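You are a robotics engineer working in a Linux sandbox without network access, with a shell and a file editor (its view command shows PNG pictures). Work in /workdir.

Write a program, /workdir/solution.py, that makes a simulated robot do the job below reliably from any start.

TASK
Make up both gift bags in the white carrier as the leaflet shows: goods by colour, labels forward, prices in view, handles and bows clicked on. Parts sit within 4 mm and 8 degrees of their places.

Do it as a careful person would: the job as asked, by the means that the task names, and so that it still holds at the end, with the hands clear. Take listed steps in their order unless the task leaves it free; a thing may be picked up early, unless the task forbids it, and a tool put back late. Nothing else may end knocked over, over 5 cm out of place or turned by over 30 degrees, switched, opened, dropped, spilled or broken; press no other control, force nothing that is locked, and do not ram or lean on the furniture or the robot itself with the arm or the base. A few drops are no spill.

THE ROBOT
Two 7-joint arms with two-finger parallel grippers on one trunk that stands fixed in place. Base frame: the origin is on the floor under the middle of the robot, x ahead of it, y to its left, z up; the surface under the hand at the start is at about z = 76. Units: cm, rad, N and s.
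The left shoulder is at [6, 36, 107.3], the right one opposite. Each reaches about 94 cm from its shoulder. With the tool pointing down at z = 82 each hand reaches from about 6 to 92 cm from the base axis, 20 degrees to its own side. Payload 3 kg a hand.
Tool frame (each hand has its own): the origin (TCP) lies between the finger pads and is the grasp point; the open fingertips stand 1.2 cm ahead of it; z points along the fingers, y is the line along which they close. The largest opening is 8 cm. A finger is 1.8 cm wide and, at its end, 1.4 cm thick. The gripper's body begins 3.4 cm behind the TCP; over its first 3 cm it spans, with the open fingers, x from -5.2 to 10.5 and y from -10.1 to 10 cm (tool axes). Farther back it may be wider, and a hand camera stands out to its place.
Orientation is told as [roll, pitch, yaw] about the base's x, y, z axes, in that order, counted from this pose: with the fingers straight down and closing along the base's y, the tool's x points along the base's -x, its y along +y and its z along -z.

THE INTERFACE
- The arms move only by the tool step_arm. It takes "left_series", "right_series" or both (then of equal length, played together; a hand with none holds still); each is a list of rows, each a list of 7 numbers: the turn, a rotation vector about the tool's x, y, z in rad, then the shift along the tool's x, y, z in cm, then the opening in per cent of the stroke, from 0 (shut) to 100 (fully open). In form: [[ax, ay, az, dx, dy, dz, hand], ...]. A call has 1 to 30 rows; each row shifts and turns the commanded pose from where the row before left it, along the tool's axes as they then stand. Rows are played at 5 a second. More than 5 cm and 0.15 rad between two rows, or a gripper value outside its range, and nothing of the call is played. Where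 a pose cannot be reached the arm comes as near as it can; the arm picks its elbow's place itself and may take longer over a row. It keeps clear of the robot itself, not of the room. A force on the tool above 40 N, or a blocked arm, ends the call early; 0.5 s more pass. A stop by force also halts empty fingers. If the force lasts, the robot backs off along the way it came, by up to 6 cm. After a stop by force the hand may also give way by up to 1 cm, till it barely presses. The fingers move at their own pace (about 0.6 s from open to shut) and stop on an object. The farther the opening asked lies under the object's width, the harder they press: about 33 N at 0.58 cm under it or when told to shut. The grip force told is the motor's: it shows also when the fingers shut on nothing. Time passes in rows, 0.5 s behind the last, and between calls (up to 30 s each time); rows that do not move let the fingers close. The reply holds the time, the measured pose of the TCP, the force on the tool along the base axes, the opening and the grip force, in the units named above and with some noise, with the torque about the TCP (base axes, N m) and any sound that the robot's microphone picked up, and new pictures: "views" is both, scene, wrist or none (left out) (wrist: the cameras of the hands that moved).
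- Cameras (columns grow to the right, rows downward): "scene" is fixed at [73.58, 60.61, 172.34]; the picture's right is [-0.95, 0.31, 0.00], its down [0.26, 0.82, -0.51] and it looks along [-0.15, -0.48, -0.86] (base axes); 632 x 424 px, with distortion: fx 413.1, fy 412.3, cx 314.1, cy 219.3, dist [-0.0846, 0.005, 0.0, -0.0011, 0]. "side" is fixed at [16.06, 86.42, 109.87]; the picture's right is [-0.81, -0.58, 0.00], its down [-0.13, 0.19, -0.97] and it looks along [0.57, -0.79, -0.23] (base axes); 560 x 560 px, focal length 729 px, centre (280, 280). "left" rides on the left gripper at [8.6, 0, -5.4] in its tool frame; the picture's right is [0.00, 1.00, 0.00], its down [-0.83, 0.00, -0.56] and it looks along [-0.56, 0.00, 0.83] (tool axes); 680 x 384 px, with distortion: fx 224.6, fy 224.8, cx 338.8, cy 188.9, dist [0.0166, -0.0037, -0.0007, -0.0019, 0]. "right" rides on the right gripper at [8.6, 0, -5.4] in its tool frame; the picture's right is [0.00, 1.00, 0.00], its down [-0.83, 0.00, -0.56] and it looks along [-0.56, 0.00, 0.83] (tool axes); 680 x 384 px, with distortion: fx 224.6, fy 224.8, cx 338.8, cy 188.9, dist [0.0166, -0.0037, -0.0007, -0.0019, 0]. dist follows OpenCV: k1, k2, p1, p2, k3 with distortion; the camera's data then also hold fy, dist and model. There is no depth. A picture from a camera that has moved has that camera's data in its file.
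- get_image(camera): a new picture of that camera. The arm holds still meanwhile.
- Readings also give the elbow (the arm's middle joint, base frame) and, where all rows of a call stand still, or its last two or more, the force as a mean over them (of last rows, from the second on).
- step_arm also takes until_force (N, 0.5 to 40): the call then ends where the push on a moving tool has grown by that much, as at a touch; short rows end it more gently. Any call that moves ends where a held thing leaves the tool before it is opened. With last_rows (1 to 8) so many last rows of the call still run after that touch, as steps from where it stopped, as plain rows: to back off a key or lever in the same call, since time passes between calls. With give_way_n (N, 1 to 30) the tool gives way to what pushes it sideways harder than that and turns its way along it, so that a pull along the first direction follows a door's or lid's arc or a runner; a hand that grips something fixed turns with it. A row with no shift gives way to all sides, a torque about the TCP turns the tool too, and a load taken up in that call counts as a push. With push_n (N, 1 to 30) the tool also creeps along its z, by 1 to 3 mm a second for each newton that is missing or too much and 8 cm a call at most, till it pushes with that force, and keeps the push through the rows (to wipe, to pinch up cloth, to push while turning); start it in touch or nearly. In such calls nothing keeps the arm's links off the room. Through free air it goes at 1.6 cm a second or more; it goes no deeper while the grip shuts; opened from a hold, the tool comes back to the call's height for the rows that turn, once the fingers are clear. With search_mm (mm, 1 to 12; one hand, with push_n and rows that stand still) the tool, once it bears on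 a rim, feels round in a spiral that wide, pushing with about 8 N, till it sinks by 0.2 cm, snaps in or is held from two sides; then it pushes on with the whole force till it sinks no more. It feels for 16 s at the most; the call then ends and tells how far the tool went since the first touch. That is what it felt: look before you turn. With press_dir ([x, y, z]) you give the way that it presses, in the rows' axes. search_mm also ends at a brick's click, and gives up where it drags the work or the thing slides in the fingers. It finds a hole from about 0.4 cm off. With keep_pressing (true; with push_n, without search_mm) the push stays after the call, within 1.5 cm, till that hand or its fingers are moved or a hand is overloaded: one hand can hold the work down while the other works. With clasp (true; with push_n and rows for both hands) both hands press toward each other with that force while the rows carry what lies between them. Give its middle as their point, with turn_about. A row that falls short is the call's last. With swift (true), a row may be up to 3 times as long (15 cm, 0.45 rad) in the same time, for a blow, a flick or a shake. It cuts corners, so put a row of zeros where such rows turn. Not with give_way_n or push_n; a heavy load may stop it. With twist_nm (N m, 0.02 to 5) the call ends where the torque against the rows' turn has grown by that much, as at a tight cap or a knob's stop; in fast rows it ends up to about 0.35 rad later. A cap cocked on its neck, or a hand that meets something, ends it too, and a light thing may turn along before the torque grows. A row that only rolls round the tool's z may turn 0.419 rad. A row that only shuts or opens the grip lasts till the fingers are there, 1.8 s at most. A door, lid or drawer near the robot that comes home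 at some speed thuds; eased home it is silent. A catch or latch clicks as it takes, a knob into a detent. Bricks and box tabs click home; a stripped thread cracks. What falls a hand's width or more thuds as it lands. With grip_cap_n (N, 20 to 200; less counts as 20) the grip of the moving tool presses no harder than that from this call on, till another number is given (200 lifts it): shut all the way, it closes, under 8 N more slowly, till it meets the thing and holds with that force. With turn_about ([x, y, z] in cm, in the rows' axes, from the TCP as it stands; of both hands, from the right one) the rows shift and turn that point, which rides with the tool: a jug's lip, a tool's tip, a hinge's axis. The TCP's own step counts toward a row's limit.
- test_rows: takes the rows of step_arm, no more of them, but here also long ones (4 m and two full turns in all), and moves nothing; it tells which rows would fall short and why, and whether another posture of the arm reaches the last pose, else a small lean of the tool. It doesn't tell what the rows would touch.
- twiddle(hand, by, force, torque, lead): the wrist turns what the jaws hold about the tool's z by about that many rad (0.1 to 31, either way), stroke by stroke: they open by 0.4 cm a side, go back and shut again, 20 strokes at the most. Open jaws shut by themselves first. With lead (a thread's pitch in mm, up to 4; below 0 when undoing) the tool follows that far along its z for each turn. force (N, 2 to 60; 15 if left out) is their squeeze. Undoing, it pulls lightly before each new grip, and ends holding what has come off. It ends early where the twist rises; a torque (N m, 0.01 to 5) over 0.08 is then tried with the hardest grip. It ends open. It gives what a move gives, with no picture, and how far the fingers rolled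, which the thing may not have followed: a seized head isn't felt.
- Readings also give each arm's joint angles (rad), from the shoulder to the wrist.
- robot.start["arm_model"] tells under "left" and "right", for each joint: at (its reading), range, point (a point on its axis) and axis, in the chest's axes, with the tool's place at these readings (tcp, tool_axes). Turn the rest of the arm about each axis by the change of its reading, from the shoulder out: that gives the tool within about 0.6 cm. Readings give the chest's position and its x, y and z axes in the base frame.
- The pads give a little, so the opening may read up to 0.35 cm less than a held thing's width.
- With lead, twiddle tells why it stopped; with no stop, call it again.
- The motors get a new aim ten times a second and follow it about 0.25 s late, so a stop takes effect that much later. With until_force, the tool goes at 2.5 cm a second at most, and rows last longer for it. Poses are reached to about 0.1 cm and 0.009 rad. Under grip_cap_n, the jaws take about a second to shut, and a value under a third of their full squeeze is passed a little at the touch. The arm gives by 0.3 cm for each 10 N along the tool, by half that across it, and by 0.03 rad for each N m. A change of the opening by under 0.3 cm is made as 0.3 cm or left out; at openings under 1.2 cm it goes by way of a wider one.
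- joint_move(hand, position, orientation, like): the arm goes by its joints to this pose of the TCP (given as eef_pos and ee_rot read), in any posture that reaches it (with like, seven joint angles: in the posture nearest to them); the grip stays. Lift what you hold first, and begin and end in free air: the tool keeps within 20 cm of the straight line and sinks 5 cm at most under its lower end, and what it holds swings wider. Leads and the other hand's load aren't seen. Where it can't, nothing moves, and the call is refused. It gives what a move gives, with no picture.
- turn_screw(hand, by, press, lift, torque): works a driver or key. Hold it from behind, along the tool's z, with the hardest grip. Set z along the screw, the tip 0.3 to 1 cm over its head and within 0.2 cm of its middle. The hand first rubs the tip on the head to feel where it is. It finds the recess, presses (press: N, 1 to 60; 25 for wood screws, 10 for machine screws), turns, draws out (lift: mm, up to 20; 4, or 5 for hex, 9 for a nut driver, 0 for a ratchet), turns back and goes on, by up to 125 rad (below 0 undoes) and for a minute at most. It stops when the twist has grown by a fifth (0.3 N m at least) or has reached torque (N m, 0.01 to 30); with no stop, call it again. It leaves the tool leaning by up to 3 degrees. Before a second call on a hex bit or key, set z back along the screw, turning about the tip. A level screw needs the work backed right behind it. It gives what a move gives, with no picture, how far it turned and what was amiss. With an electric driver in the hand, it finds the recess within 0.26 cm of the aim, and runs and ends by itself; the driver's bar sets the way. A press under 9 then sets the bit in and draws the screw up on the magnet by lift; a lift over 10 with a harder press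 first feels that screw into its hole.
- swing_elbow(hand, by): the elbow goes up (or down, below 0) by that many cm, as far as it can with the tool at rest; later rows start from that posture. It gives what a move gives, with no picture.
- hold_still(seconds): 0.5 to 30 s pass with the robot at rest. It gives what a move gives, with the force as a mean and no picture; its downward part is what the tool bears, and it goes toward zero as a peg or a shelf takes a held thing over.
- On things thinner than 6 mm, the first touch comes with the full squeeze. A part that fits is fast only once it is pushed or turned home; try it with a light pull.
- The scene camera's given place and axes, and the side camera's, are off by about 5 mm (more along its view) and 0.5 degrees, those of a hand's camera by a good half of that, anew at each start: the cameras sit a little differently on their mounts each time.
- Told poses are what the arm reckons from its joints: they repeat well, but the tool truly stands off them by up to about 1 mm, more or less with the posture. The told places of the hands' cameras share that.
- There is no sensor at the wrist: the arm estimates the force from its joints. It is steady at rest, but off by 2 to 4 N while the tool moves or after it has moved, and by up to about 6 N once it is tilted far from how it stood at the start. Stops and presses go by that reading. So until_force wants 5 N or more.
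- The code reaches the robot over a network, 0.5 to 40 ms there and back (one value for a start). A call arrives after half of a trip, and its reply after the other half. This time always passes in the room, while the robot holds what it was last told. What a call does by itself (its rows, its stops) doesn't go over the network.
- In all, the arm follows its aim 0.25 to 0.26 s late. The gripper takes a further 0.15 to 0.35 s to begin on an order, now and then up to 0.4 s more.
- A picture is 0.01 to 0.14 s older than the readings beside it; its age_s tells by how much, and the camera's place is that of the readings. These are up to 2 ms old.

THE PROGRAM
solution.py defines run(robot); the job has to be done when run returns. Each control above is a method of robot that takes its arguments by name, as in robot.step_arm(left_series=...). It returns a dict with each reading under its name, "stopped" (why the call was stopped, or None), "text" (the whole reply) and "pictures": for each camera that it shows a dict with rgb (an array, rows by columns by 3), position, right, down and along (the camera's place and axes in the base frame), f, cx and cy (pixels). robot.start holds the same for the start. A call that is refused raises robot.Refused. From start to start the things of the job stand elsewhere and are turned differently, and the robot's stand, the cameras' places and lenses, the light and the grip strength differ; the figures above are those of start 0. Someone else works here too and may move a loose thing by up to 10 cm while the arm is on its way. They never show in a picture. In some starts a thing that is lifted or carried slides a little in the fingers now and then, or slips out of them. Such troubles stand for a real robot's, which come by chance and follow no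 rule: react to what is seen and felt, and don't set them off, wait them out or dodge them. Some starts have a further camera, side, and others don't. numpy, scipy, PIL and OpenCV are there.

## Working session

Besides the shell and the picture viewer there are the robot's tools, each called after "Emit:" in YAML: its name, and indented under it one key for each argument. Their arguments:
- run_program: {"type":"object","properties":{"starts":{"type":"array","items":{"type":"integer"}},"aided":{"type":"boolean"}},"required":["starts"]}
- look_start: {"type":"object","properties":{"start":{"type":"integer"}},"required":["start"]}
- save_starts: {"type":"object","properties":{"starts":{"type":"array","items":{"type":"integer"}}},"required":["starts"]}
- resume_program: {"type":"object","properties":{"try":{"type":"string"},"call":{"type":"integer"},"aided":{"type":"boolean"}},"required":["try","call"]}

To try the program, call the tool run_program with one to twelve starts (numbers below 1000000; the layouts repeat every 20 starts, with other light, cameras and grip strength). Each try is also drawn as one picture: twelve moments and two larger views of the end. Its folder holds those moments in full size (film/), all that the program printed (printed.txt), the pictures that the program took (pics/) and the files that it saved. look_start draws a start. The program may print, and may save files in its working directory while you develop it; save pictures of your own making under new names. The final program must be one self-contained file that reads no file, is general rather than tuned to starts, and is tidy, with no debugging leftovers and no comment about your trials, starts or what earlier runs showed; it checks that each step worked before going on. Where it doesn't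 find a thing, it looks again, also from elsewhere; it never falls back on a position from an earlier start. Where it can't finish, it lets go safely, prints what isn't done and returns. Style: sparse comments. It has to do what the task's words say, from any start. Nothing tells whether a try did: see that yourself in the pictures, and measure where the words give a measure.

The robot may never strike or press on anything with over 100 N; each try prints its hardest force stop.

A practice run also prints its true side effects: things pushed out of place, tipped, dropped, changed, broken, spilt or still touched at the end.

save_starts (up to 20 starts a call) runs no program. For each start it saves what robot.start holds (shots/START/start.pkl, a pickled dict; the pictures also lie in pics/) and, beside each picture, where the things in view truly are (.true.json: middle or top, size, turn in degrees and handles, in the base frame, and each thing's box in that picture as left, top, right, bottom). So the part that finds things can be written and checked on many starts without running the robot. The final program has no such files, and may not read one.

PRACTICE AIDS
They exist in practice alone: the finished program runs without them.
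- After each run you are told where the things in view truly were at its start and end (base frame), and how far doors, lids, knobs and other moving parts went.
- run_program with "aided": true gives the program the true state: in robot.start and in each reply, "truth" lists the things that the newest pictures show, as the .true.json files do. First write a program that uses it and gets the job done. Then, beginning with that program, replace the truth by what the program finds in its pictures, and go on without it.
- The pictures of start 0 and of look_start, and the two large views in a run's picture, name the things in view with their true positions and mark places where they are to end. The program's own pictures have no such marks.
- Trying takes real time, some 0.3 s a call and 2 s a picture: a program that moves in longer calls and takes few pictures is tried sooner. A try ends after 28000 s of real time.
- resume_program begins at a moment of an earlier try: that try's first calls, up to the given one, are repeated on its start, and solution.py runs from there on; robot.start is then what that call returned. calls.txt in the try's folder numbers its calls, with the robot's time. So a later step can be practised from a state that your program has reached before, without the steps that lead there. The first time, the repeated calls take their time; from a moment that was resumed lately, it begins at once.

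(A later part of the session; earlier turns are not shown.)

View /workdir/tmp/a.png

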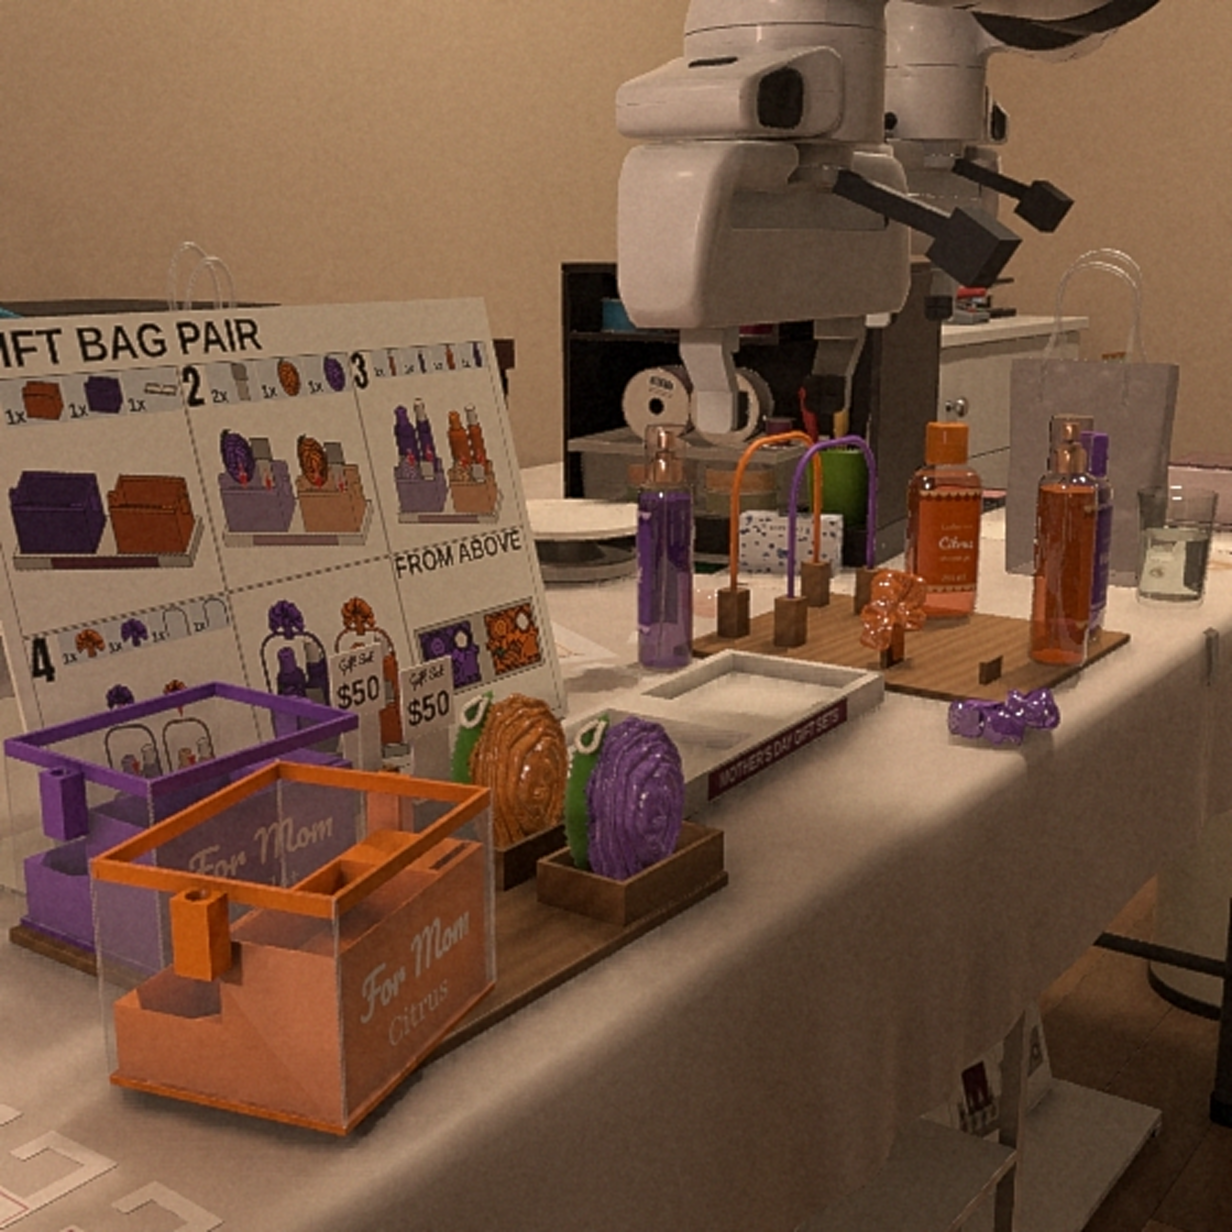

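View /workdir/tmp/b.png

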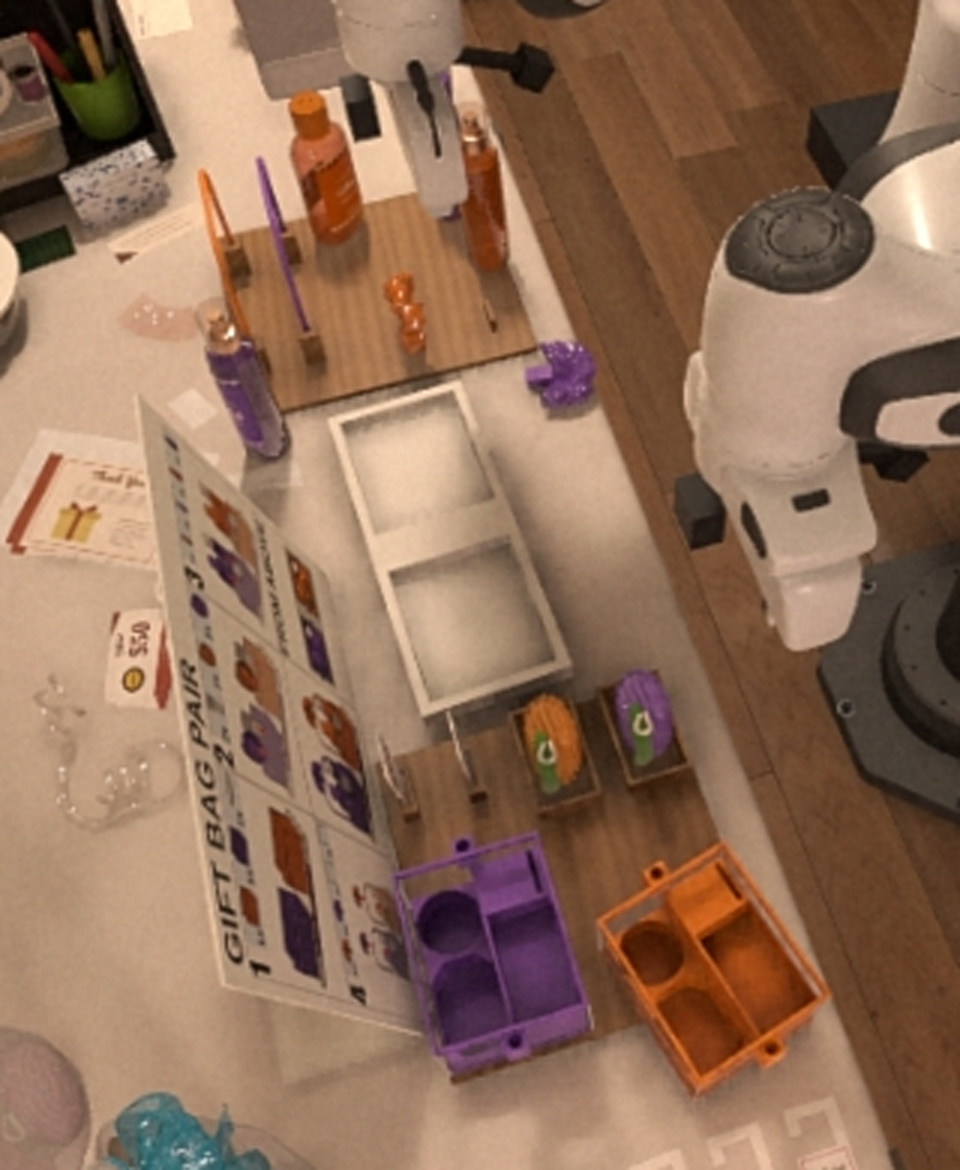

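```bash
cd /workdir; cat > tmp/truth.py <<'E'
import json
def things(s):
    th={}
    for c in ['scene','left','right','side']:
        try: d=json.load(open(f'/workdir/shots/{s}/pics/000_{c}.true.json'))
        except: continue
        for t in d['things']:
            th[(t['name'],tuple(t['centre']))]=t
    return [th[k] for k in sorted(th)]
E
python3 -c "
import sys; sys.path.insert(0,'tmp')
from truth import *
from collections import defaultdict
D=defaultdict(list)
for s in range(20):
    for t in things(s):
        D[t['name']].append((s,t))
for n in D:
    print('==',n, set(tuple(t['size']) for s,t in D[n]))
    print(' ; '.join('%d: %.1f %.1f %.1f y%d%s'%(s,*t['centre'],t['yaw'],' t%d'%t['tilt'] if t['tilt'] else '') for s,t in D[n]))
import pickle
for s in range(20):
    d=pickle.load(open(f'shots/{s}/start.pkl','rb'))
    print(s,d['left_eef_pos'],d['right_eef_pos'],d['left_ee_rot'],d['chest position'],d['pictures']['scene']['position'],d['pictures']['scene']['f'],d['pictures']['left']['f'],list(d['pictures']))
"

```

```text
== bag board {(26.6, 25.0, 3.0)}
0: 70.5 31.5 77.5 y-90 ; 5: 64.5 29.9 77.5 y-89 ; 6: 70.5 41.5 77.5 y-90 ; 7: 75.5 31.5 77.5 y-90 ; 8: 75.5 36.5 77.5 y-90 ; 10: 74.2 32.9 77.5 y-86 ; 12: 75.5 36.5 77.5 y-90 ; 13: 70.5 36.5 77.5 y-90 ; 14: 75.5 21.5 77.5 y-90 ; 16: 75.5 21.5 77.5 y-90
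== citrus body mist {(4.5, 4.5, 19.4)}
0: 59.8 -33.9 86.5 y-38 ; 1: 59.3 -33.7 86.5 y50 ; 2: 80.5 -22.1 86.5 y-8 ; 3: 67.7 -29.9 86.5 y-87 ; 4: 60.8 -33.3 86.5 y-52 ; 5: 55.7 -38.6 86.5 y-87 ; 6: 60.2 -24.1 86.5 y110 ; 7: 66.8 -34.4 86.5 y-90 ; 8: 66.8 -29.4 86.5 y-90 ; 9: 62.5 -17.1 85.7 y13 ; 10: 67.9 -34.0 86.5 y-88 ; 11: 61.8 -29.4 86.5 y-90 ; 12: 69.3 -30.5 86.5 y-3 ; 13: 60.8 -12.2 85.7 y-81 ; 14: 66.8 -44.4 86.5 y-90 ; 15: 59.2 -29.4 86.5 y-87 ; 16: 66.8 -44.4 86.5 y-90 ; 17: 61.7 -39.4 86.5 y-88 ; 18: 63.0 -44.5 86.5 y-93 ; 19: 66.8 -25.6 86.5 y-123
== citrus shower gel {(6.6, 4.5, 17.0)}
0: 74.1 -43.1 85.3 y-137 ; 1: 70.0 -42.9 85.3 y-90 ; 2: 75.0 -37.9 85.3 y-90 ; 3: 76.2 -38.0 85.3 y-87 ; 4: 72.0 -42.2 85.3 y-90 ; 5: 66.0 -47.8 85.3 y-91 ; 6: 74.2 -31.0 85.3 y18 ; 7: 78.0 -43.3 85.3 y-22 ; 8: 75.0 -37.9 85.3 y-90 ; 9: 70.0 -42.9 85.3 y-90 ; 10: 81.0 -41.0 85.3 y8 ; 11: 70.0 -37.9 85.3 y-90 ; 12: 75.0 -38.1 85.3 y-94 ; 13: 73.3 -32.1 85.3 y19 ; 14: 75.0 -52.9 85.3 y-90 ; 15: 65.9 -36.8 85.3 y-92 ; 16: 75.0 -52.9 85.3 y-90 ; 17: 70.3 -47.5 85.3 y-88 ; 18: 74.0 -53.2 85.3 y131 ; 19: 67.1 -33.2 85.3 y-10
== orange clip bow {(7.9, 3.5, 7.0)}
0: 70.0 -25.3 80.9 y-90 ; 1: 67.3 -24.2 78.8 y-97 t101 ; 2: 72.5 -17.7 78.8 y-128 t100 ; 3: 74.0 -20.8 80.3 y86 ; 4: 74.4 -24.9 78.8 y99 t102 ; 5: 67.5 -24.1 79.2 y173 t59 ; 6: 69.5 -15.2 80.9 y-86 ; 7: 69.5 -29.2 79.0 y-67 t86 ; 8: 77.1 -17.3 78.8 y120 t100 ; 9: 70.0 -25.3 80.9 y-90 ; 10: 72.6 -24.0 78.8 y-91 t100 ; 11: 59.2 -21.7 78.7 y-80 t103 ; 12: 78.0 -23.4 78.8 y48 t101 ; 13: 71.9 -21.3 80.9 y-91 ; 14: 75.0 -35.3 80.9 y-90 ; 15: 68.7 -22.9 78.2 y-163 t82 ; 16: 76.3 -31.2 78.5 y167 t105 ; 17: 69.5 -29.9 80.9 y-88 ; 18: 71.6 -35.8 80.9 y-93 ; 19: 65.0 -15.3 80.9 y-90
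== orange gift tote {(15.6, 10.8, 9.5)}
0: 62.9 43.7 81.5 y-76 ; 1: 63.6 37.7 81.5 y-90 ; 2: 66.9 43.8 81.5 y-87 ; 3: 68.6 42.7 81.5 y-90 ; 4: 63.6 37.7 81.5 y-90 ; 5: 57.5 35.9 81.5 y-89 ; 6: 63.6 47.7 81.5 y-90 ; 7: 68.0 41.1 81.5 y71 ; 8: 68.6 42.7 81.5 y-90 ; 9: 63.4 37.6 81.5 y-99 ; 10: 66.9 38.6 81.5 y-86 ; 11: 63.6 42.7 81.5 y-90 ; 12: 68.6 42.7 81.5 y-90 ; 13: 63.6 42.7 81.5 y-90 ; 14: 68.6 27.7 81.5 y-90 ; 15: 57.3 44.8 81.5 y-89 ; 16: 68.6 27.7 81.5 y-90 ; 17: 63.6 32.7 81.5 y-90 ; 18: 63.5 34.7 81.5 y-90 ; 19: 57.3 49.1 81.5 y70
== orange rose pouf {(6.7, 4.1, 9.2)}
0: 68.7 22.7 81.4 y-90 ; 1: 68.7 22.7 81.4 y-90 ; 2: 72.9 29.2 81.4 y-87 ; 3: 73.7 27.7 81.4 y-90 ; 4: 68.7 22.7 81.4 y-90 ; 5: 62.9 21.1 81.4 y-89 ; 6: 68.7 32.7 81.4 y-90 ; 7: 64.7 14.6 80.6 y-87 ; 8: 73.7 27.7 81.4 y-90 ; 9: 68.2 23.7 81.4 y-90 ; 10: 73.0 24.0 81.4 y-86 ; 11: 68.7 27.7 81.4 y-90 ; 12: 73.7 27.7 81.4 y-90 ; 13: 68.7 27.7 81.4 y-90 ; 14: 73.7 12.7 81.4 y-90 ; 15: 62.7 29.9 81.4 y-89 ; 16: 73.7 12.7 81.4 y-90 ; 17: 68.7 17.7 81.4 y-90 ; 18: 61.5 5.1 80.6 y78 ; 19: 63.7 32.7 81.4 y-90
== orange tote handle {(15.0, 0.6, 16.4)}
0: 85.3 -33.5 85.0 y-90 ; 1: 85.3 -33.5 85.0 y-90 ; 2: 90.3 -28.5 85.0 y-90 ; 3: 91.1 -27.9 85.0 y-87 ; 4: 87.2 -32.7 85.0 y-90 ; 5: 81.5 -38.6 85.0 y-91 ; 6: 85.4 -22.2 85.0 y-86 ; 7: 90.3 -33.5 85.0 y-90 ; 8: 90.3 -28.5 85.0 y-90 ; 9: 85.3 -33.5 85.0 y-90 ; 10: 91.3 -32.3 85.0 y-88 ; 11: 85.3 -28.5 85.0 y-90 ; 12: 90.9 -29.7 85.0 y-94 ; 13: 87.0 -29.9 85.0 y-91 ; 14: 90.3 -43.5 85.0 y-90 ; 15: 81.5 -27.9 85.0 y-92 ; 16: 90.3 -43.5 85.0 y-90 ; 17: 85.2 -37.5 85.0 y-88 ; 18: 86.6 -44.7 85.0 y-93 ; 19: 80.3 -23.5 85.0 y-90
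== price flag {(4.2, 0.2, 9.5)}
0: 75.7 22.0 81.5 y-90 t3 ; 0: 81.2 22.0 81.5 y-90 t3 ; 1: 75.7 22.0 81.5 y-90 t3 ; 1: 81.2 22.0 81.5 y-90 t3 ; 2: 79.9 28.9 81.5 y-87 t3 ; 2: 85.4 29.2 81.5 y-87 t3 ; 3: 80.7 27.0 81.5 y-90 t3 ; 3: 86.2 27.0 81.5 y-90 t3 ; 4: 75.7 22.0 81.5 y-90 t3 ; 4: 81.2 22.0 81.5 y-90 t3 ; 5: 69.9 20.5 81.5 y-89 t3 ; 5: 75.4 20.6 81.5 y-89 t3 ; 6: 75.7 32.0 81.5 y-90 t3 ; 6: 81.2 32.0 81.5 y-90 t3 ; 7: 80.7 22.0 81.5 y-90 t3 ; 7: 86.2 22.0 81.5 y-90 t3 ; 8: 80.7 27.0 81.5 y-90 t3 ; 8: 86.2 27.0 81.5 y-90 t3 ; 9: 75.2 23.0 81.5 y-90 t3 ; 9: 80.7 23.0 81.5 y-90 t3 ; 10: 80.0 23.7 81.5 y-86 t3 ; 10: 85.5 24.1 81.5 y-86 t3 ; 11: 75.7 27.0 81.5 y-90 t3 ; 11: 81.2 27.0 81.5 y-90 t3 ; 12: 80.7 27.0 81.5 y-90 t3 ; 12: 86.2 27.0 81.5 y-90 t3 ; 13: 75.7 27.0 81.5 y-90 t3 ; 13: 81.2 27.0 81.5 y-90 t3 ; 14: 80.7 12.0 81.5 y-90 t3 ; 14: 86.2 12.0 81.5 y-90 t3 ; 15: 69.8 29.3 81.5 y-89 t3 ; 15: 75.3 29.5 81.5 y-89 t3 ; 16: 80.7 12.0 81.5 y-90 t3 ; 16: 86.2 12.0 81.5 y-90 t3 ; 17: 75.7 17.0 81.5 y-90 t3 ; 17: 81.2 17.0 81.5 y-90 t3 ; 18: 75.7 12.0 81.5 y-90 t3 ; 18: 81.2 12.0 81.5 y-90 t3 ; 19: 70.7 32.0 81.5 y-90 t3 ; 19: 76.2 32.0 81.5 y-90 t3
== purple clip bow {(7.9, 3.5, 7.0)}
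0: 56.9 -16.1 77.3 y-105 t80 ; 1: 57.3 -21.5 77.9 y78 t67 ; 2: 63.4 -16.6 78.1 y36 t80 ; 3: 63.7 -21.6 78.3 y-107 t104 ; 4: 60.7 -25.4 78.6 y-74 t104 ; 5: 53.8 -26.6 78.0 y-117 t95 ; 6: 60.7 -8.2 77.6 y-102 t83 ; 7: 63.7 -17.8 77.7 y-123 t84 ; 8: 63.9 -16.6 78.1 y44 t80 ; 9: 56.6 -25.7 77.8 y123 t71 ; 10: 67.5 -24.9 80.9 y-88 ; 11: 56.9 -12.2 77.5 y99 t81 ; 12: 67.9 -20.0 80.9 y-94 ; 13: 59.2 -22.2 77.9 y63 t68 ; 14: 61.5 -34.0 77.8 y-114 t91 ; 15: 54.6 -18.9 78.1 y77 t80 ; 16: 63.3 -34.1 78.4 y-129 t100 ; 17: 61.3 -25.5 78.3 y175 t111 ; 18: 59.3 -34.4 78.0 y71 t67 ; 19: 57.7 -10.5 78.2 y172 t108
== purple gift tote {(15.6, 10.8, 9.5)}
0: 77.4 37.7 81.5 y-90 ; 1: 77.4 37.7 81.5 y-90 ; 2: 80.7 44.6 81.5 y-87 ; 3: 82.4 42.7 81.5 y-90 ; 4: 77.4 37.7 81.5 y-90 ; 5: 71.3 36.2 81.5 y-89 ; 6: 77.4 47.7 81.5 y-90 ; 7: 82.4 37.7 81.5 y-90 ; 8: 82.4 42.7 81.5 y-90 ; 9: 76.9 38.7 81.5 y-90 ; 10: 80.6 39.5 81.5 y-86 ; 11: 77.4 42.7 81.5 y-90 ; 12: 82.4 42.7 81.5 y-90 ; 13: 76.2 45.8 81.5 y89 ; 14: 82.4 27.7 81.5 y-90 ; 15: 71.1 45.1 81.5 y-89 ; 16: 82.4 27.7 81.5 y-90 ; 17: 77.4 32.7 81.5 y-90 ; 18: 77.4 27.7 81.5 y-90 ; 19: 72.4 47.7 81.5 y-90
== purple rose pouf {(6.7, 4.1, 9.2)}
0: 61.1 22.7 81.4 y-90 ; 1: 61.1 22.7 81.4 y-90 ; 2: 65.3 20.6 80.6 y-160 ; 3: 63.6 21.0 80.6 y152 ; 4: 61.1 22.7 81.4 y-90 ; 5: 55.3 20.9 81.4 y-89 ; 6: 61.1 32.7 81.4 y-90 ; 7: 66.1 22.7 81.4 y-90 ; 8: 66.1 27.7 81.4 y-90 ; 9: 60.6 23.7 81.4 y-90 ; 10: 65.4 23.5 81.4 y-86 ; 11: 61.1 27.7 81.4 y-90 ; 12: 66.1 27.7 81.4 y-90 ; 13: 61.1 27.7 81.4 y-90 ; 14: 66.1 12.7 81.4 y-90 ; 15: 55.1 29.7 81.4 y-89 ; 16: 64.0 6.4 80.6 y178 ; 17: 61.1 17.7 81.4 y-90 ; 18: 63.7 22.7 81.4 y-175 ; 19: 56.1 32.7 81.4 y-90
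== purple tote handle {(15.0, 0.6, 16.4)}
0: 79.8 -33.5 85.0 y-90 ; 1: 79.8 -33.5 85.0 y-90 ; 2: 84.8 -28.5 85.0 y-90 ; 3: 85.6 -28.2 85.0 y-87 ; 4: 81.7 -32.7 85.0 y-90 ; 5: 76.0 -38.5 85.0 y-91 ; 6: 79.9 -22.6 85.0 y-86 ; 7: 84.8 -33.5 85.0 y-90 ; 8: 84.8 -28.5 85.0 y-90 ; 9: 79.8 -33.5 85.0 y-90 ; 10: 85.9 -32.5 85.0 y-88 ; 11: 79.8 -28.5 85.0 y-90 ; 12: 85.4 -29.3 85.0 y-94 ; 13: 81.5 -29.8 85.0 y-91 ; 14: 84.8 -43.5 85.0 y-90 ; 15: 76.0 -27.7 85.0 y-92 ; 16: 84.8 -43.5 85.0 y-90 ; 17: 79.7 -37.7 85.0 y-88 ; 18: 81.1 -44.4 85.0 y-93 ; 19: 74.8 -23.5 85.0 y-90
== violet body mist {(4.5, 4.5, 19.4)}
0: 86.1 -17.3 85.7 y94 ; 1: 83.8 -21.6 86.5 y-97 ; 2: 75.0 -29.4 86.5 y-90 ; 3: 80.1 -28.8 86.5 y5 ; 4: 69.4 -32.6 86.5 y-162 ; 5: 67.6 -36.7 86.5 y89 ; 6: 70.2 -24.2 86.5 y-86 ; 7: 75.0 -34.4 86.5 y-90 ; 8: 77.1 -29.3 86.5 y154 ; 9: 70.0 -34.4 86.5 y-90 ; 10: 81.3 -25.9 86.5 y-96 ; 11: 90.4 -3.5 78.3 y178 t90 ; 12: 81.1 -29.7 86.5 y-91 ; 13: 77.3 -24.7 86.5 y171 ; 14: 76.9 -45.8 86.5 y8 ; 15: 66.2 -28.3 86.5 y-92 ; 16: 79.9 -44.2 86.5 y-137 ; 17: 69.9 -39.0 86.5 y-88 ; 18: 75.9 -44.8 86.5 y146 ; 19: 80.7 0.7 78.3 y3 t90
== violet shower gel {(6.6, 4.5, 17.0)}
0: 61.8 -42.9 85.3 y-90 ; 1: 61.8 -42.9 85.3 y-90 ; 2: 68.2 -35.2 85.3 y-2 ; 3: 69.1 -36.7 85.3 y2 ; 4: 63.8 -42.2 85.3 y-90 ; 5: 57.8 -47.6 85.3 y-91 ; 6: 59.7 -32.2 85.3 y-8 ; 7: 64.1 -41.2 85.3 y-169 ; 8: 66.8 -37.9 85.3 y-90 ; 9: 62.0 -41.1 85.3 y-123 ; 10: 68.2 -42.5 85.3 y-88 ; 11: 61.8 -37.9 85.3 y-90 ; 12: 66.8 -37.6 85.3 y-94 ; 13: 61.3 -31.6 85.3 y-7 ; 14: 66.8 -52.9 85.3 y-90 ; 15: 57.7 -36.6 85.3 y-92 ; 16: 66.8 -52.9 85.3 y-90 ; 17: 62.1 -47.9 85.3 y-88 ; 18: 62.6 -53.0 85.3 y-93 ; 19: 56.8 -32.9 85.3 y-90
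== white bag carrier {(33.0, 13.2, 2.4)}
0: 72.5 -0.7 77.2 y-87 ; 1: 74.0 -1.0 77.2 y-90 ; 2: 79.0 4.0 77.2 y-90 ; 3: 78.1 4.1 77.2 y-93 ; 4: 71.5 -1.1 77.2 y-88 ; 5: 69.0 -6.0 77.2 y-90 ; 6: 74.0 9.0 77.2 y-90 ; 7: 78.7 -1.1 77.2 y-87 ; 8: 79.0 4.0 77.2 y-90 ; 9: 74.0 -1.0 77.2 y-90 ; 10: 77.9 -0.5 77.2 y-86 ; 11: 71.4 4.2 77.2 y-92 ; 12: 77.4 4.4 77.2 y-90 ; 13: 72.6 4.4 77.2 y-89 ; 14: 79.6 -10.2 77.2 y-92 ; 15: 66.4 5.7 77.2 y-83 ; 16: 79.0 -11.0 77.2 y-90 ; 17: 74.0 -6.0 77.2 y-90 ; 18: 73.9 -11.0 77.2 y-90 ; 19: 69.0 9.0 77.2 y-90
== 25 dollar hang tag {(4.0, 0.1, 9.4)}
1: 58.8 58.7 76.0 y177 t90 ; 18: 58.8 48.7 76.0 y177 t90
== bottle board {(26.0, 29.5, 4.8)}
2: 77.8 -28.5 78.4 y-90 ; 4: 74.7 -32.8 78.4 y-90 ; 11: 72.8 -28.5 78.4 y-90 ; 15: 69.0 -27.5 78.4 y-92 ; 19: 67.8 -23.5 78.4 y-90
== water glass {(7.2, 7.2, 10.5)}
3: 65.0 -58.3 81.3 y-90
== gift bag leaflet {(42.0, 11.5, 29.6)}
9: 89.2 20.0 90.8 y-90 ; 17: 89.2 15.0 90.8 y-90
0 [53.4, 22.24, 102.51] [66.19, -18.4, 104.92] [0.0, 0.0, 0.0] [-0.01, 0.0, 107.3] [ 73.58  60.61 172.34] 413.1 224.6 ['scene', 'right', 'left', 'side']
1 [52.17, 82.18, 103.69] [50.55, -18.46, 105.28] [0.001, 0.002, -0.002] [0.0, 0.01, 107.29] [ 97.82 -68.25 153.64] 393.8 224.6 ['scene', 'right', 'left', 'side']
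2 [50.55, 22.4, 110.88] [57.29, -22.6, 109.75] [0.0, 0.002, -0.003] [0.02, 0.0, 107.28] [ 50.01  82.5  146.33] 395.4 224.6 ['scene', 'right', 'left', 'side']
3 [60.84, 34.33, 111.08] [38.48, -62.55, 103.15] [0.0, 0.002, 0.0] [0.0, -0.01, 107.28] [ 15.99 -85.87 202.96] 537.3 224.6 ['scene', 'right', 'left', 'side']
4 [61.22, 22.73, 111.81] [63.28, -24.11, 103.22] [0.0, 0.002, 0.002] [0.0, -0.01, 107.32] [ 98.52  41.3  169.44] 417.5 224.6 ['scene', 'right', 'left', 'side']
5 [54.36, 24.12, 106.16] [52.38, -24.12, 105.35] [0.0, -0.002, 0.002] [0.0, 0.01, 107.3] [ 86.74  45.18 170.35] 406.0 224.6 ['scene', 'right', 'left', 'side']
6 [60.44, 30.2, 106.54] [56.67, -18.07, 105.12] [0.001, 0.0, 0.0] [-0.01, -0.01, 107.3] [  4.54  64.47 142.85] 537.3 224.6 ['scene', 'right', 'left', 'side']
7 [59.66, 28.17, 103.2] [60.94, -19.05, 101.71] [0.0, 0.0, 0.0] [-0.02, 0.01, 107.31] [110.91  90.63 179.98] 537.3 224.6 ['scene', 'right', 'left', 'side']
8 [53.74, 26.46, 106.85] [55.64, -14.91, 104.61] [0.0, 0.0, 0.0] [0.0, -0.0, 107.29] [ 76.86  81.55 145.95] 387.6 224.6 ['scene', 'right', 'left', 'side']
9 [63.66, 21.57, 111.6] [50.27, -17.58, 107.25] [0.0, 0.0, 0.0] [0.0, -0.01, 107.31] [ 21.66  60.47 153.96] 487.8 224.6 ['scene', 'right', 'left', 'side']
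10 [47.14, 24.83, 106.29] [52.0, -15.83, 109.92] [0.0, 0.0, 0.0] [-0.02, -0.0, 107.29] [ 33.76  44.2  171.12] 380.3 224.6 ['scene', 'right', 'left', 'side']
11 [48.08, 26.17, 111.43] [59.28, -17.86, 102.41] [0.0, 0.0, 0.0] [-0.01, -0.02, 107.31] [113.45 -35.4  163.73] 419.0 224.6 ['scene', 'right', 'left', 'side']
12 [60.01, 34.26, 107.58] [64.37, -27.48, 112.06] [0.0, 0.0, 0.0] [0.0, 0.01, 107.3] [ 90.48  58.54 167.54] 374.9 224.6 ['scene', 'right', 'left', 'side']
13 [54.84, 22.33, 111.73] [54.17, -21.19, 111.18] [0.0, 0.0, 0.0] [-0.0, -0.01, 107.3] [122.44  87.2  182.  ] 537.3 224.6 ['scene', 'right', 'left', 'side']
14 [54.58, 16.68, 105.47] [32.56, -68.55, 104.59] [0.0, -0.002, 0.0] [0.0, -0.01, 107.3] [ 24.27 -93.19 156.5 ] 537.3 224.6 ['scene', 'right', 'left', 'side']
15 [48.04, 24.36, 111.36] [58.45, -14.79, 111.39] [0.0, 0.0, 0.0] [0.01, -0.01, 107.29] [  2.19  61.27 148.45] 537.3 224.6 ['scene', 'right', 'left', 'side']
16 [61.63, 10.74, 103.66] [32.65, -68.42, 106.2] [0.0, 0.0, 0.0] [0.01, 0.01, 107.3] [ 15.46 -84.68 208.86] 537.3 224.6 ['scene', 'right', 'left', 'side']
17 [63.85, 19.38, 108.79] [34.77, -66.56, 106.81] [0.0, 0.0, 0.0] [-0.0, 0.01, 107.31] [ 30.78  68.09 155.23] 521.7 224.6 ['scene', 'right', 'left', 'side']
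18 [40.69, 59.7, 112.27] [32.05, -68.94, 112.39] [0.002, -0.002, -0.004] [0.0, 0.0, 107.29] [ 21.04 -71.7  182.7 ] 508.1 224.6 ['scene', 'right', 'left', 'side']
19 [30.51, 70.11, 103.04] [64.97, -15.12, 102.89] [0.0, 0.0, 0.002] [0.01, 0.01, 107.3] [ 11.81 115.59 183.12] 537.3 224.6 ['scene', 'right', 'left', 'side']
```

```bash
cd /workdir; python3 -c "
import cv2,numpy as np
for k in range(2):
  ims=[cv2.imread(f'shots/{s}/pics/000_scene.png') for s in range(1+k*9,10+k*9)]
  ims=[cv2.resize(i,(632,424)) for i in ims]
  cv2.imwrite(f'tmp/m{k}.png',np.vstack([np.hstack(ims[i*3:i*3+3]) for i in range(3)]))
"
```

```text
(no output)
```

View /workdir/tmp/m0.png

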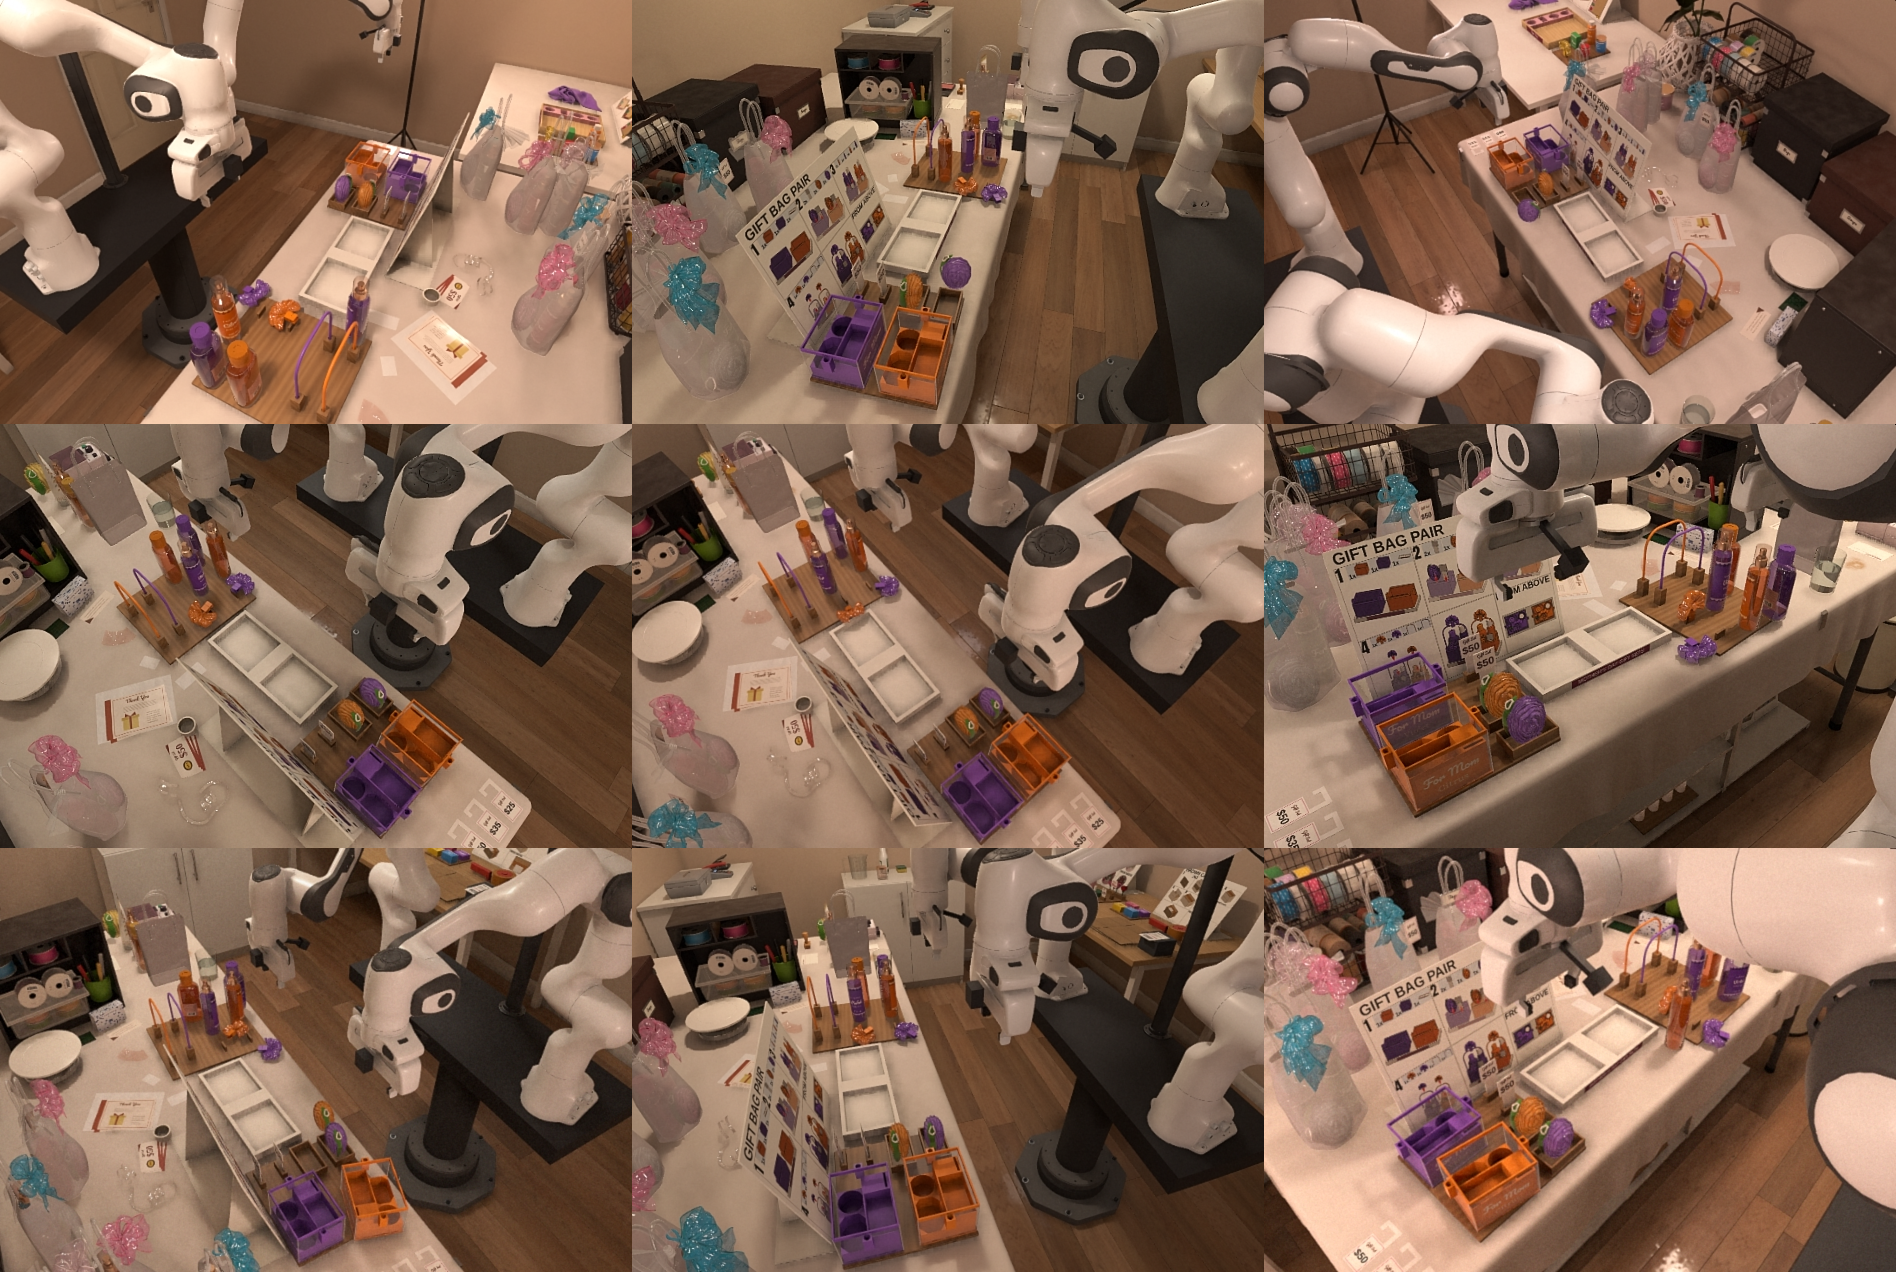

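Emit:
look_start:
  start: 11

```text
time: 0.0
left_eef_pos: [48.08, 26.17, 111.43]
left_ee_rot: [0.0, 0.0, 0.0]
left_ft_force: [0.0, 0.0, 0.0]
left_moment: [0.0, 0.0, 0.0]
left_grip_width: 7.99
left_grasp_force: 0.2
left_joint angles: [0.082, -0.386, 0.133, 2.358, 0.054, 1.166, 0.183]
left_elbow: [1.61, 35.29, 139.7]
right_eef_pos: [59.28, -17.86, 102.41]
right_ee_rot: [0.0, 0.0, 0.0]
right_ft_force: [0.0, 0.0, 0.0]
right_moment: [0.0, 0.0, 0.0]
right_grip_width: 7.99
right_grasp_force: 0.1
right_joint angles: [0.248, 0.093, 0.082, 2.079, -0.009, 0.969, 0.335]
right_elbow: [16.59, -32.58, 138.01]
chest position: [-0.01, -0.02, 107.31]
chest axes: [[1.0, 0.0, 0.0], [0.0, 1.0, 0.0], [0.0, 0.0, 1.0]]
pictures: runs/002_start11/pics/000_scene.png, runs/002_start11/pics/000_right.png, runs/002_start11/pics/000_left.png, runs/002_start11/pics/000_side.png
```

```bash
mkdir -p /workdir/src && cd /workdir && cat > src/xlib.py <<'E'
import numpy as np, cv2, time, pickle
from scipy.spatial.transform import Rotation as Rot
R0 = np.diag([-1.0, 1.0, -1.0])
def rpy(r, p, y): return Rot.from_euler('xyz', [r, p, y], degrees=True).as_matrix() @ R0
CAMP = np.array([8.6, 0, -5.4]); CAMA = np.array([-0.5632, 0, 0.8264]); CAMD = np.array([-0.8264, 0, -0.5632])
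class X:
    def __init__(s, robot):
        s.r = robot; s.last = robot.start; s.open = {h: 100.0 for h in ('left', 'right')}
    def pose(s, h):
        return np.array(s.last[h + '_eef_pos'], float), Rot.from_euler('xyz', s.last[h + '_ee_rot']).as_matrix() @ R0
    def move(s, h, p, R=None, g=None, v=4.5, w=0.14, still=0, **kw):
        p0, Ra = s.pose(h); p = np.array(p, float)
        if R is None: R = Ra
        if g is not None: s.open[h] = g
        rv = Rot.from_matrix(Ra.T @ R).as_rotvec()
        n = int(max(1, np.ceil(np.linalg.norm(p - p0) / v), np.ceil(np.linalg.norm(rv) / w)))
        rows = []
        for i in range(n):
            Ri = Ra @ Rot.from_rotvec(rv * i / n).as_matrix()
            rows.append([*(rv / n), *(Ri.T @ (p - p0) / n), s.open[h]])
        rows += [[0] * 6 + [s.open[h]]] * still
        for i in range(0, len(rows), 30):
            s.last = s.r.step_arm(**{h + '_series': [[float(x) for x in r] for r in rows[i:i + 30]]}, **kw)
            if s.last['stopped']: print('STOP', s.last['stopped']); break
        q, Q = s.pose(h)
        print(h, 'at', q, 'err', np.round(q - p, 2), np.round(np.degrees(Rot.from_matrix(Q @ R.T).as_rotvec()), 1), 'F', s.last[h + '_ft_force'], 'w', s.last[h + '_grip_width'], 't', s.last['time'])
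        return s.last
    def grip(s, h, g, **kw):
        s.open[h] = g
        s.last = s.r.step_arm(**{h + '_series': [[0] * 6 + [g]] * 2}, **kw)
        print(h, 'grip', s.last[h + '_grip_width'], s.last[h + '_grasp_force'], s.last[h + '_ft_force'])
    def campose(s, c, target, roll=0):
        c = np.array(c, float); a = np.array(target, float) - c; a /= np.linalg.norm(a)
        yaw = np.arctan2(a[1], a[0]) if np.hypot(a[0], a[1]) > 1e-3 else 0
        el = np.degrees(np.arcsin(-a[2]))
        R = rpy(0, el - 55.73, np.degrees(yaw) + roll)
        return c - R @ CAMP, R
    def look(s, h, c, target, roll=0):
        s.move(h, *s.campose(c, target, roll)); return s.snap(h)
    def snap(s, h):
        r = s.r.get_image(camera=h)
        return r
E
cat > src/e1.py <<'E'
def run(robot):
    x = X(robot)
    x.move('right', [50, -50, 112], rpy(0, 0, 0))
    x.move('left', [53, 22, 112])
    r = x.look('left', [62, 20, 102], [88, 20, 92])
    print(r['text']); print(r.keys())
    x.look('left', [71, 31, 105], [90, 31, 97])
    x.look('left', [71, 20, 105], [90, 20, 97])
    x.look('left', [71, 8, 105], [90, 8, 97])
    x.look('left', [70, 6, 96], [86, 6, 86])
    x.look('left', [69, 18, 99], [86, 18, 86])
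    x.look('left', [69, 31, 101], [86, 31, 86])
E
cat src/xlib.py src/e1.py > solution.py
```

```text
(no output)
```

Emit:
run_program:
  starts: [0]

```text
start 0: the program ran to its end; ended at 13 s after 16 calls; force stops 0; side effects: none; picture: runs/003_start0/film.png
truly, at the start (base frame, cm): white bag carrier middle [72.5, -0.7, 77.2], turned -87.0 degrees; purple gift tote middle [77.4, 37.7, 81.5], turned -90.0 degrees; violet shower gel middle [61.8, -42.9, 85.3], turned -90.0 degrees; violet body mist middle [86.1, -17.3, 85.7], turned 94.0 degrees; purple rose pouf middle [61.1, 22.7, 81.4], turned -90.0 degrees; price flag middle [75.7, 22.0, 81.5], turned -90.0 degrees; orange gift tote middle [62.9, 43.7, 81.5], turned -76.0 degrees; citrus shower gel middle [74.1, -43.1, 85.3], turned -137.0 degrees; citrus body mist middle [59.8, -33.9, 86.5], turned -38.0 degrees; orange rose pouf middle [68.7, 22.7, 81.4], turned -90.0 degrees; price flag middle [81.2, 22.0, 81.5], turned -90.0 degrees; purple tote handle middle [79.8, -33.5, 85.0], turned -90.0 degrees; purple clip bow middle [56.9, -16.1, 77.3], turned -105.0 degrees; orange tote handle middle [85.3, -33.5, 85.0], turned -90.0 degrees; orange clip bow middle [70.0, -25.3, 80.9], turned -90.0 degrees; bag board middle [70.5, 31.5, 77.5], turned -90.0 degrees
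truly, at the end (base frame, cm): white bag carrier middle [72.5, -0.7, 77.2], turned -87.0 degrees; purple gift tote middle [77.4, 37.7, 81.5], turned -90.0 degrees; violet shower gel middle [61.8, -42.9, 85.3], turned -90.0 degrees; violet body mist middle [86.1, -17.3, 85.7], turned 94.0 degrees; purple rose pouf middle [61.1, 22.7, 81.4], turned -90.0 degrees; price flag middle [75.7, 22.0, 81.5], turned -90.0 degrees; orange gift tote middle [62.9, 43.7, 81.5], turned -76.0 degrees; citrus shower gel middle [74.1, -43.1, 85.3], turned -137.0 degrees; citrus body mist middle [59.8, -33.9, 86.5], turned -38.0 degrees; orange rose pouf middle [68.7, 22.7, 81.4], turned -90.0 degrees; price flag middle [81.2, 22.0, 81.5], turned -90.0 degrees; purple tote handle middle [79.8, -33.5, 85.0], turned -90.0 degrees; purple clip bow middle [56.9, -16.1, 77.3], turned -105.0 degrees; orange tote handle middle [85.3, -33.5, 85.0], turned -90.0 degrees; orange clip bow middle [70.0, -25.3, 80.9], turned -90.0 degrees; gift bag leaflet middle [89.2, 20.0, 90.8], turned -90.0 degrees
right at [ 50.06 -49.9  112.  ] err [0.06 0.1  0.  ] [0.  0.1 0. ] F [0.1, 0.1, -0.7] w 7.99 t 3.1
left at [ 53.    21.96 112.05] err [ 0.   -0.04  0.05] [ 0.  -0.1  0. ] F [0.9, -1.8, -0.4] w 7.99 t 4.2
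left at [ 72.06  20.04 102.41] err [-0.08  0.04 -0.04] [-0.1  0.1  0.1] F [2.1, -1.3, -0.7] w 7.99 t 5.7
taken
dict_keys(['stopped', 'text', 'taken', 'pictures'])
left at [ 81.25  30.88 105.15] err [ 0.1  -0.12  0.01] [ 0.1 -0.2 -0.3] F [3.1, -4.2, 1.4] w 7.99 t 7.1
left at [ 81.19  20.14 105.09] err [ 0.04  0.14 -0.05] [0.3 0.1 0.4] F [2.5, -0.3, -0.8] w 7.99 t 8.2
left at [ 81.13   7.98 105.27] err [-0.02 -0.02  0.13] [-0.4  0.  -0.2] F [3.7, 0.2, -1.1] w 7.99 t 9.3
left at [80.    5.98 94.37] err [-0.05 -0.02 -0.15] [ 0.1 -0.1 -0.1] F [0.3, -0.2, -0.3] w 7.99 t 10.6
left at [78.85 18.08 96.67] err [-0.01  0.08  0.09] [ 0.2 -0.  -0.2] F [2.4, -1.3, -0.2] w 7.99 t 11.9
left at [78.59 30.9  97.93] err [-0.08 -0.1   0.04] [-0.5 -0.1  0.4] F [1.6, -3.9, 0.3] w 7.99 t 13.0
```

View /workdir/runs/002_start11/pics/000_side.png

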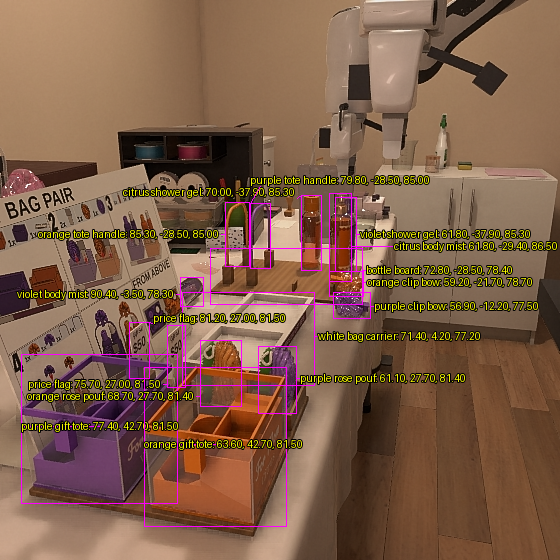

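```bash
cd /workdir; ls runs/003_start0 runs/003_start0/pics; cat runs/003_start0/calls.txt | cut -c1-150 | head; cat > tmp/mont.py <<'E'
import cv2,sys,numpy as np,glob
def mont(files,out,cols=2,scale=1.0,rot=False,crop=None):
    ims=[cv2.imread(f) if isinstance(f,str) else f for f in files]
    if crop: ims=[i[crop[1]:crop[3],crop[0]:crop[2]] for i in ims]
    if rot: ims=[cv2.rotate(i,cv2.ROTATE_180) for i in ims]
    ims=[cv2.resize(i,None,fx=scale,fy=scale,interpolation=cv2.INTER_CUBIC) for i in ims]
    h=max(i.shape[0] for i in ims); w=max(i.shape[1] for i in ims)
    rows=-(-len(ims)//cols); M=np.zeros((rows*h,cols*w,3),np.uint8)
    for k,i in enumerate(ims): M[k//cols*h:k//cols*h+i.shape[0],k%cols*w:k%cols*w+i.shape[1]]=i
    cv2.imwrite(out,M)
E
python3 -c "
import sys,glob; sys.path.insert(0,'tmp')
from mont import *
f=sorted(glob.glob('runs/003_start0/pics/*left.png')); print(f)
mont(f[-6:],'tmp/a.png',2,1.4,True)
"
```

```text
runs/003_start0:
calls.txt
film
film.png
pics
printed.txt
solution.py

runs/003_start0/pics:
000_left.json
000_left.png
000_right.json
000_right.png
000_scene.json
000_scene.png
000_side.json
000_side.png
005_left.json
005_left.png
007_left.json
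007_left.png
009_left.json
009_left.png
011_left.json
011_left.png
013_left.json
013_left.png
016_left.json
016_left.png
018_left.json
018_left.png
1 3.1 s step_arm
2 4.2 s step_arm
3 5.7 s step_arm
4 5.7 s get_image
5 7.1 s step_arm
6 7.1 s get_image
7 8.2 s step_arm
8 8.2 s get_image
9 9.3 s step_arm
10 9.3 s get_image
['runs/003_start0/pics/000_left.png', 'runs/003_start0/pics/005_left.png', 'runs/003_start0/pics/007_left.png', 'runs/003_start0/pics/009_left.png', 'runs/003_start0/pics/011_left.png', 'runs/003_start0/pics/013_left.png', 'runs/003_start0/pics/016_left.png', 'runs/003_start0/pics/018_left.png']
```

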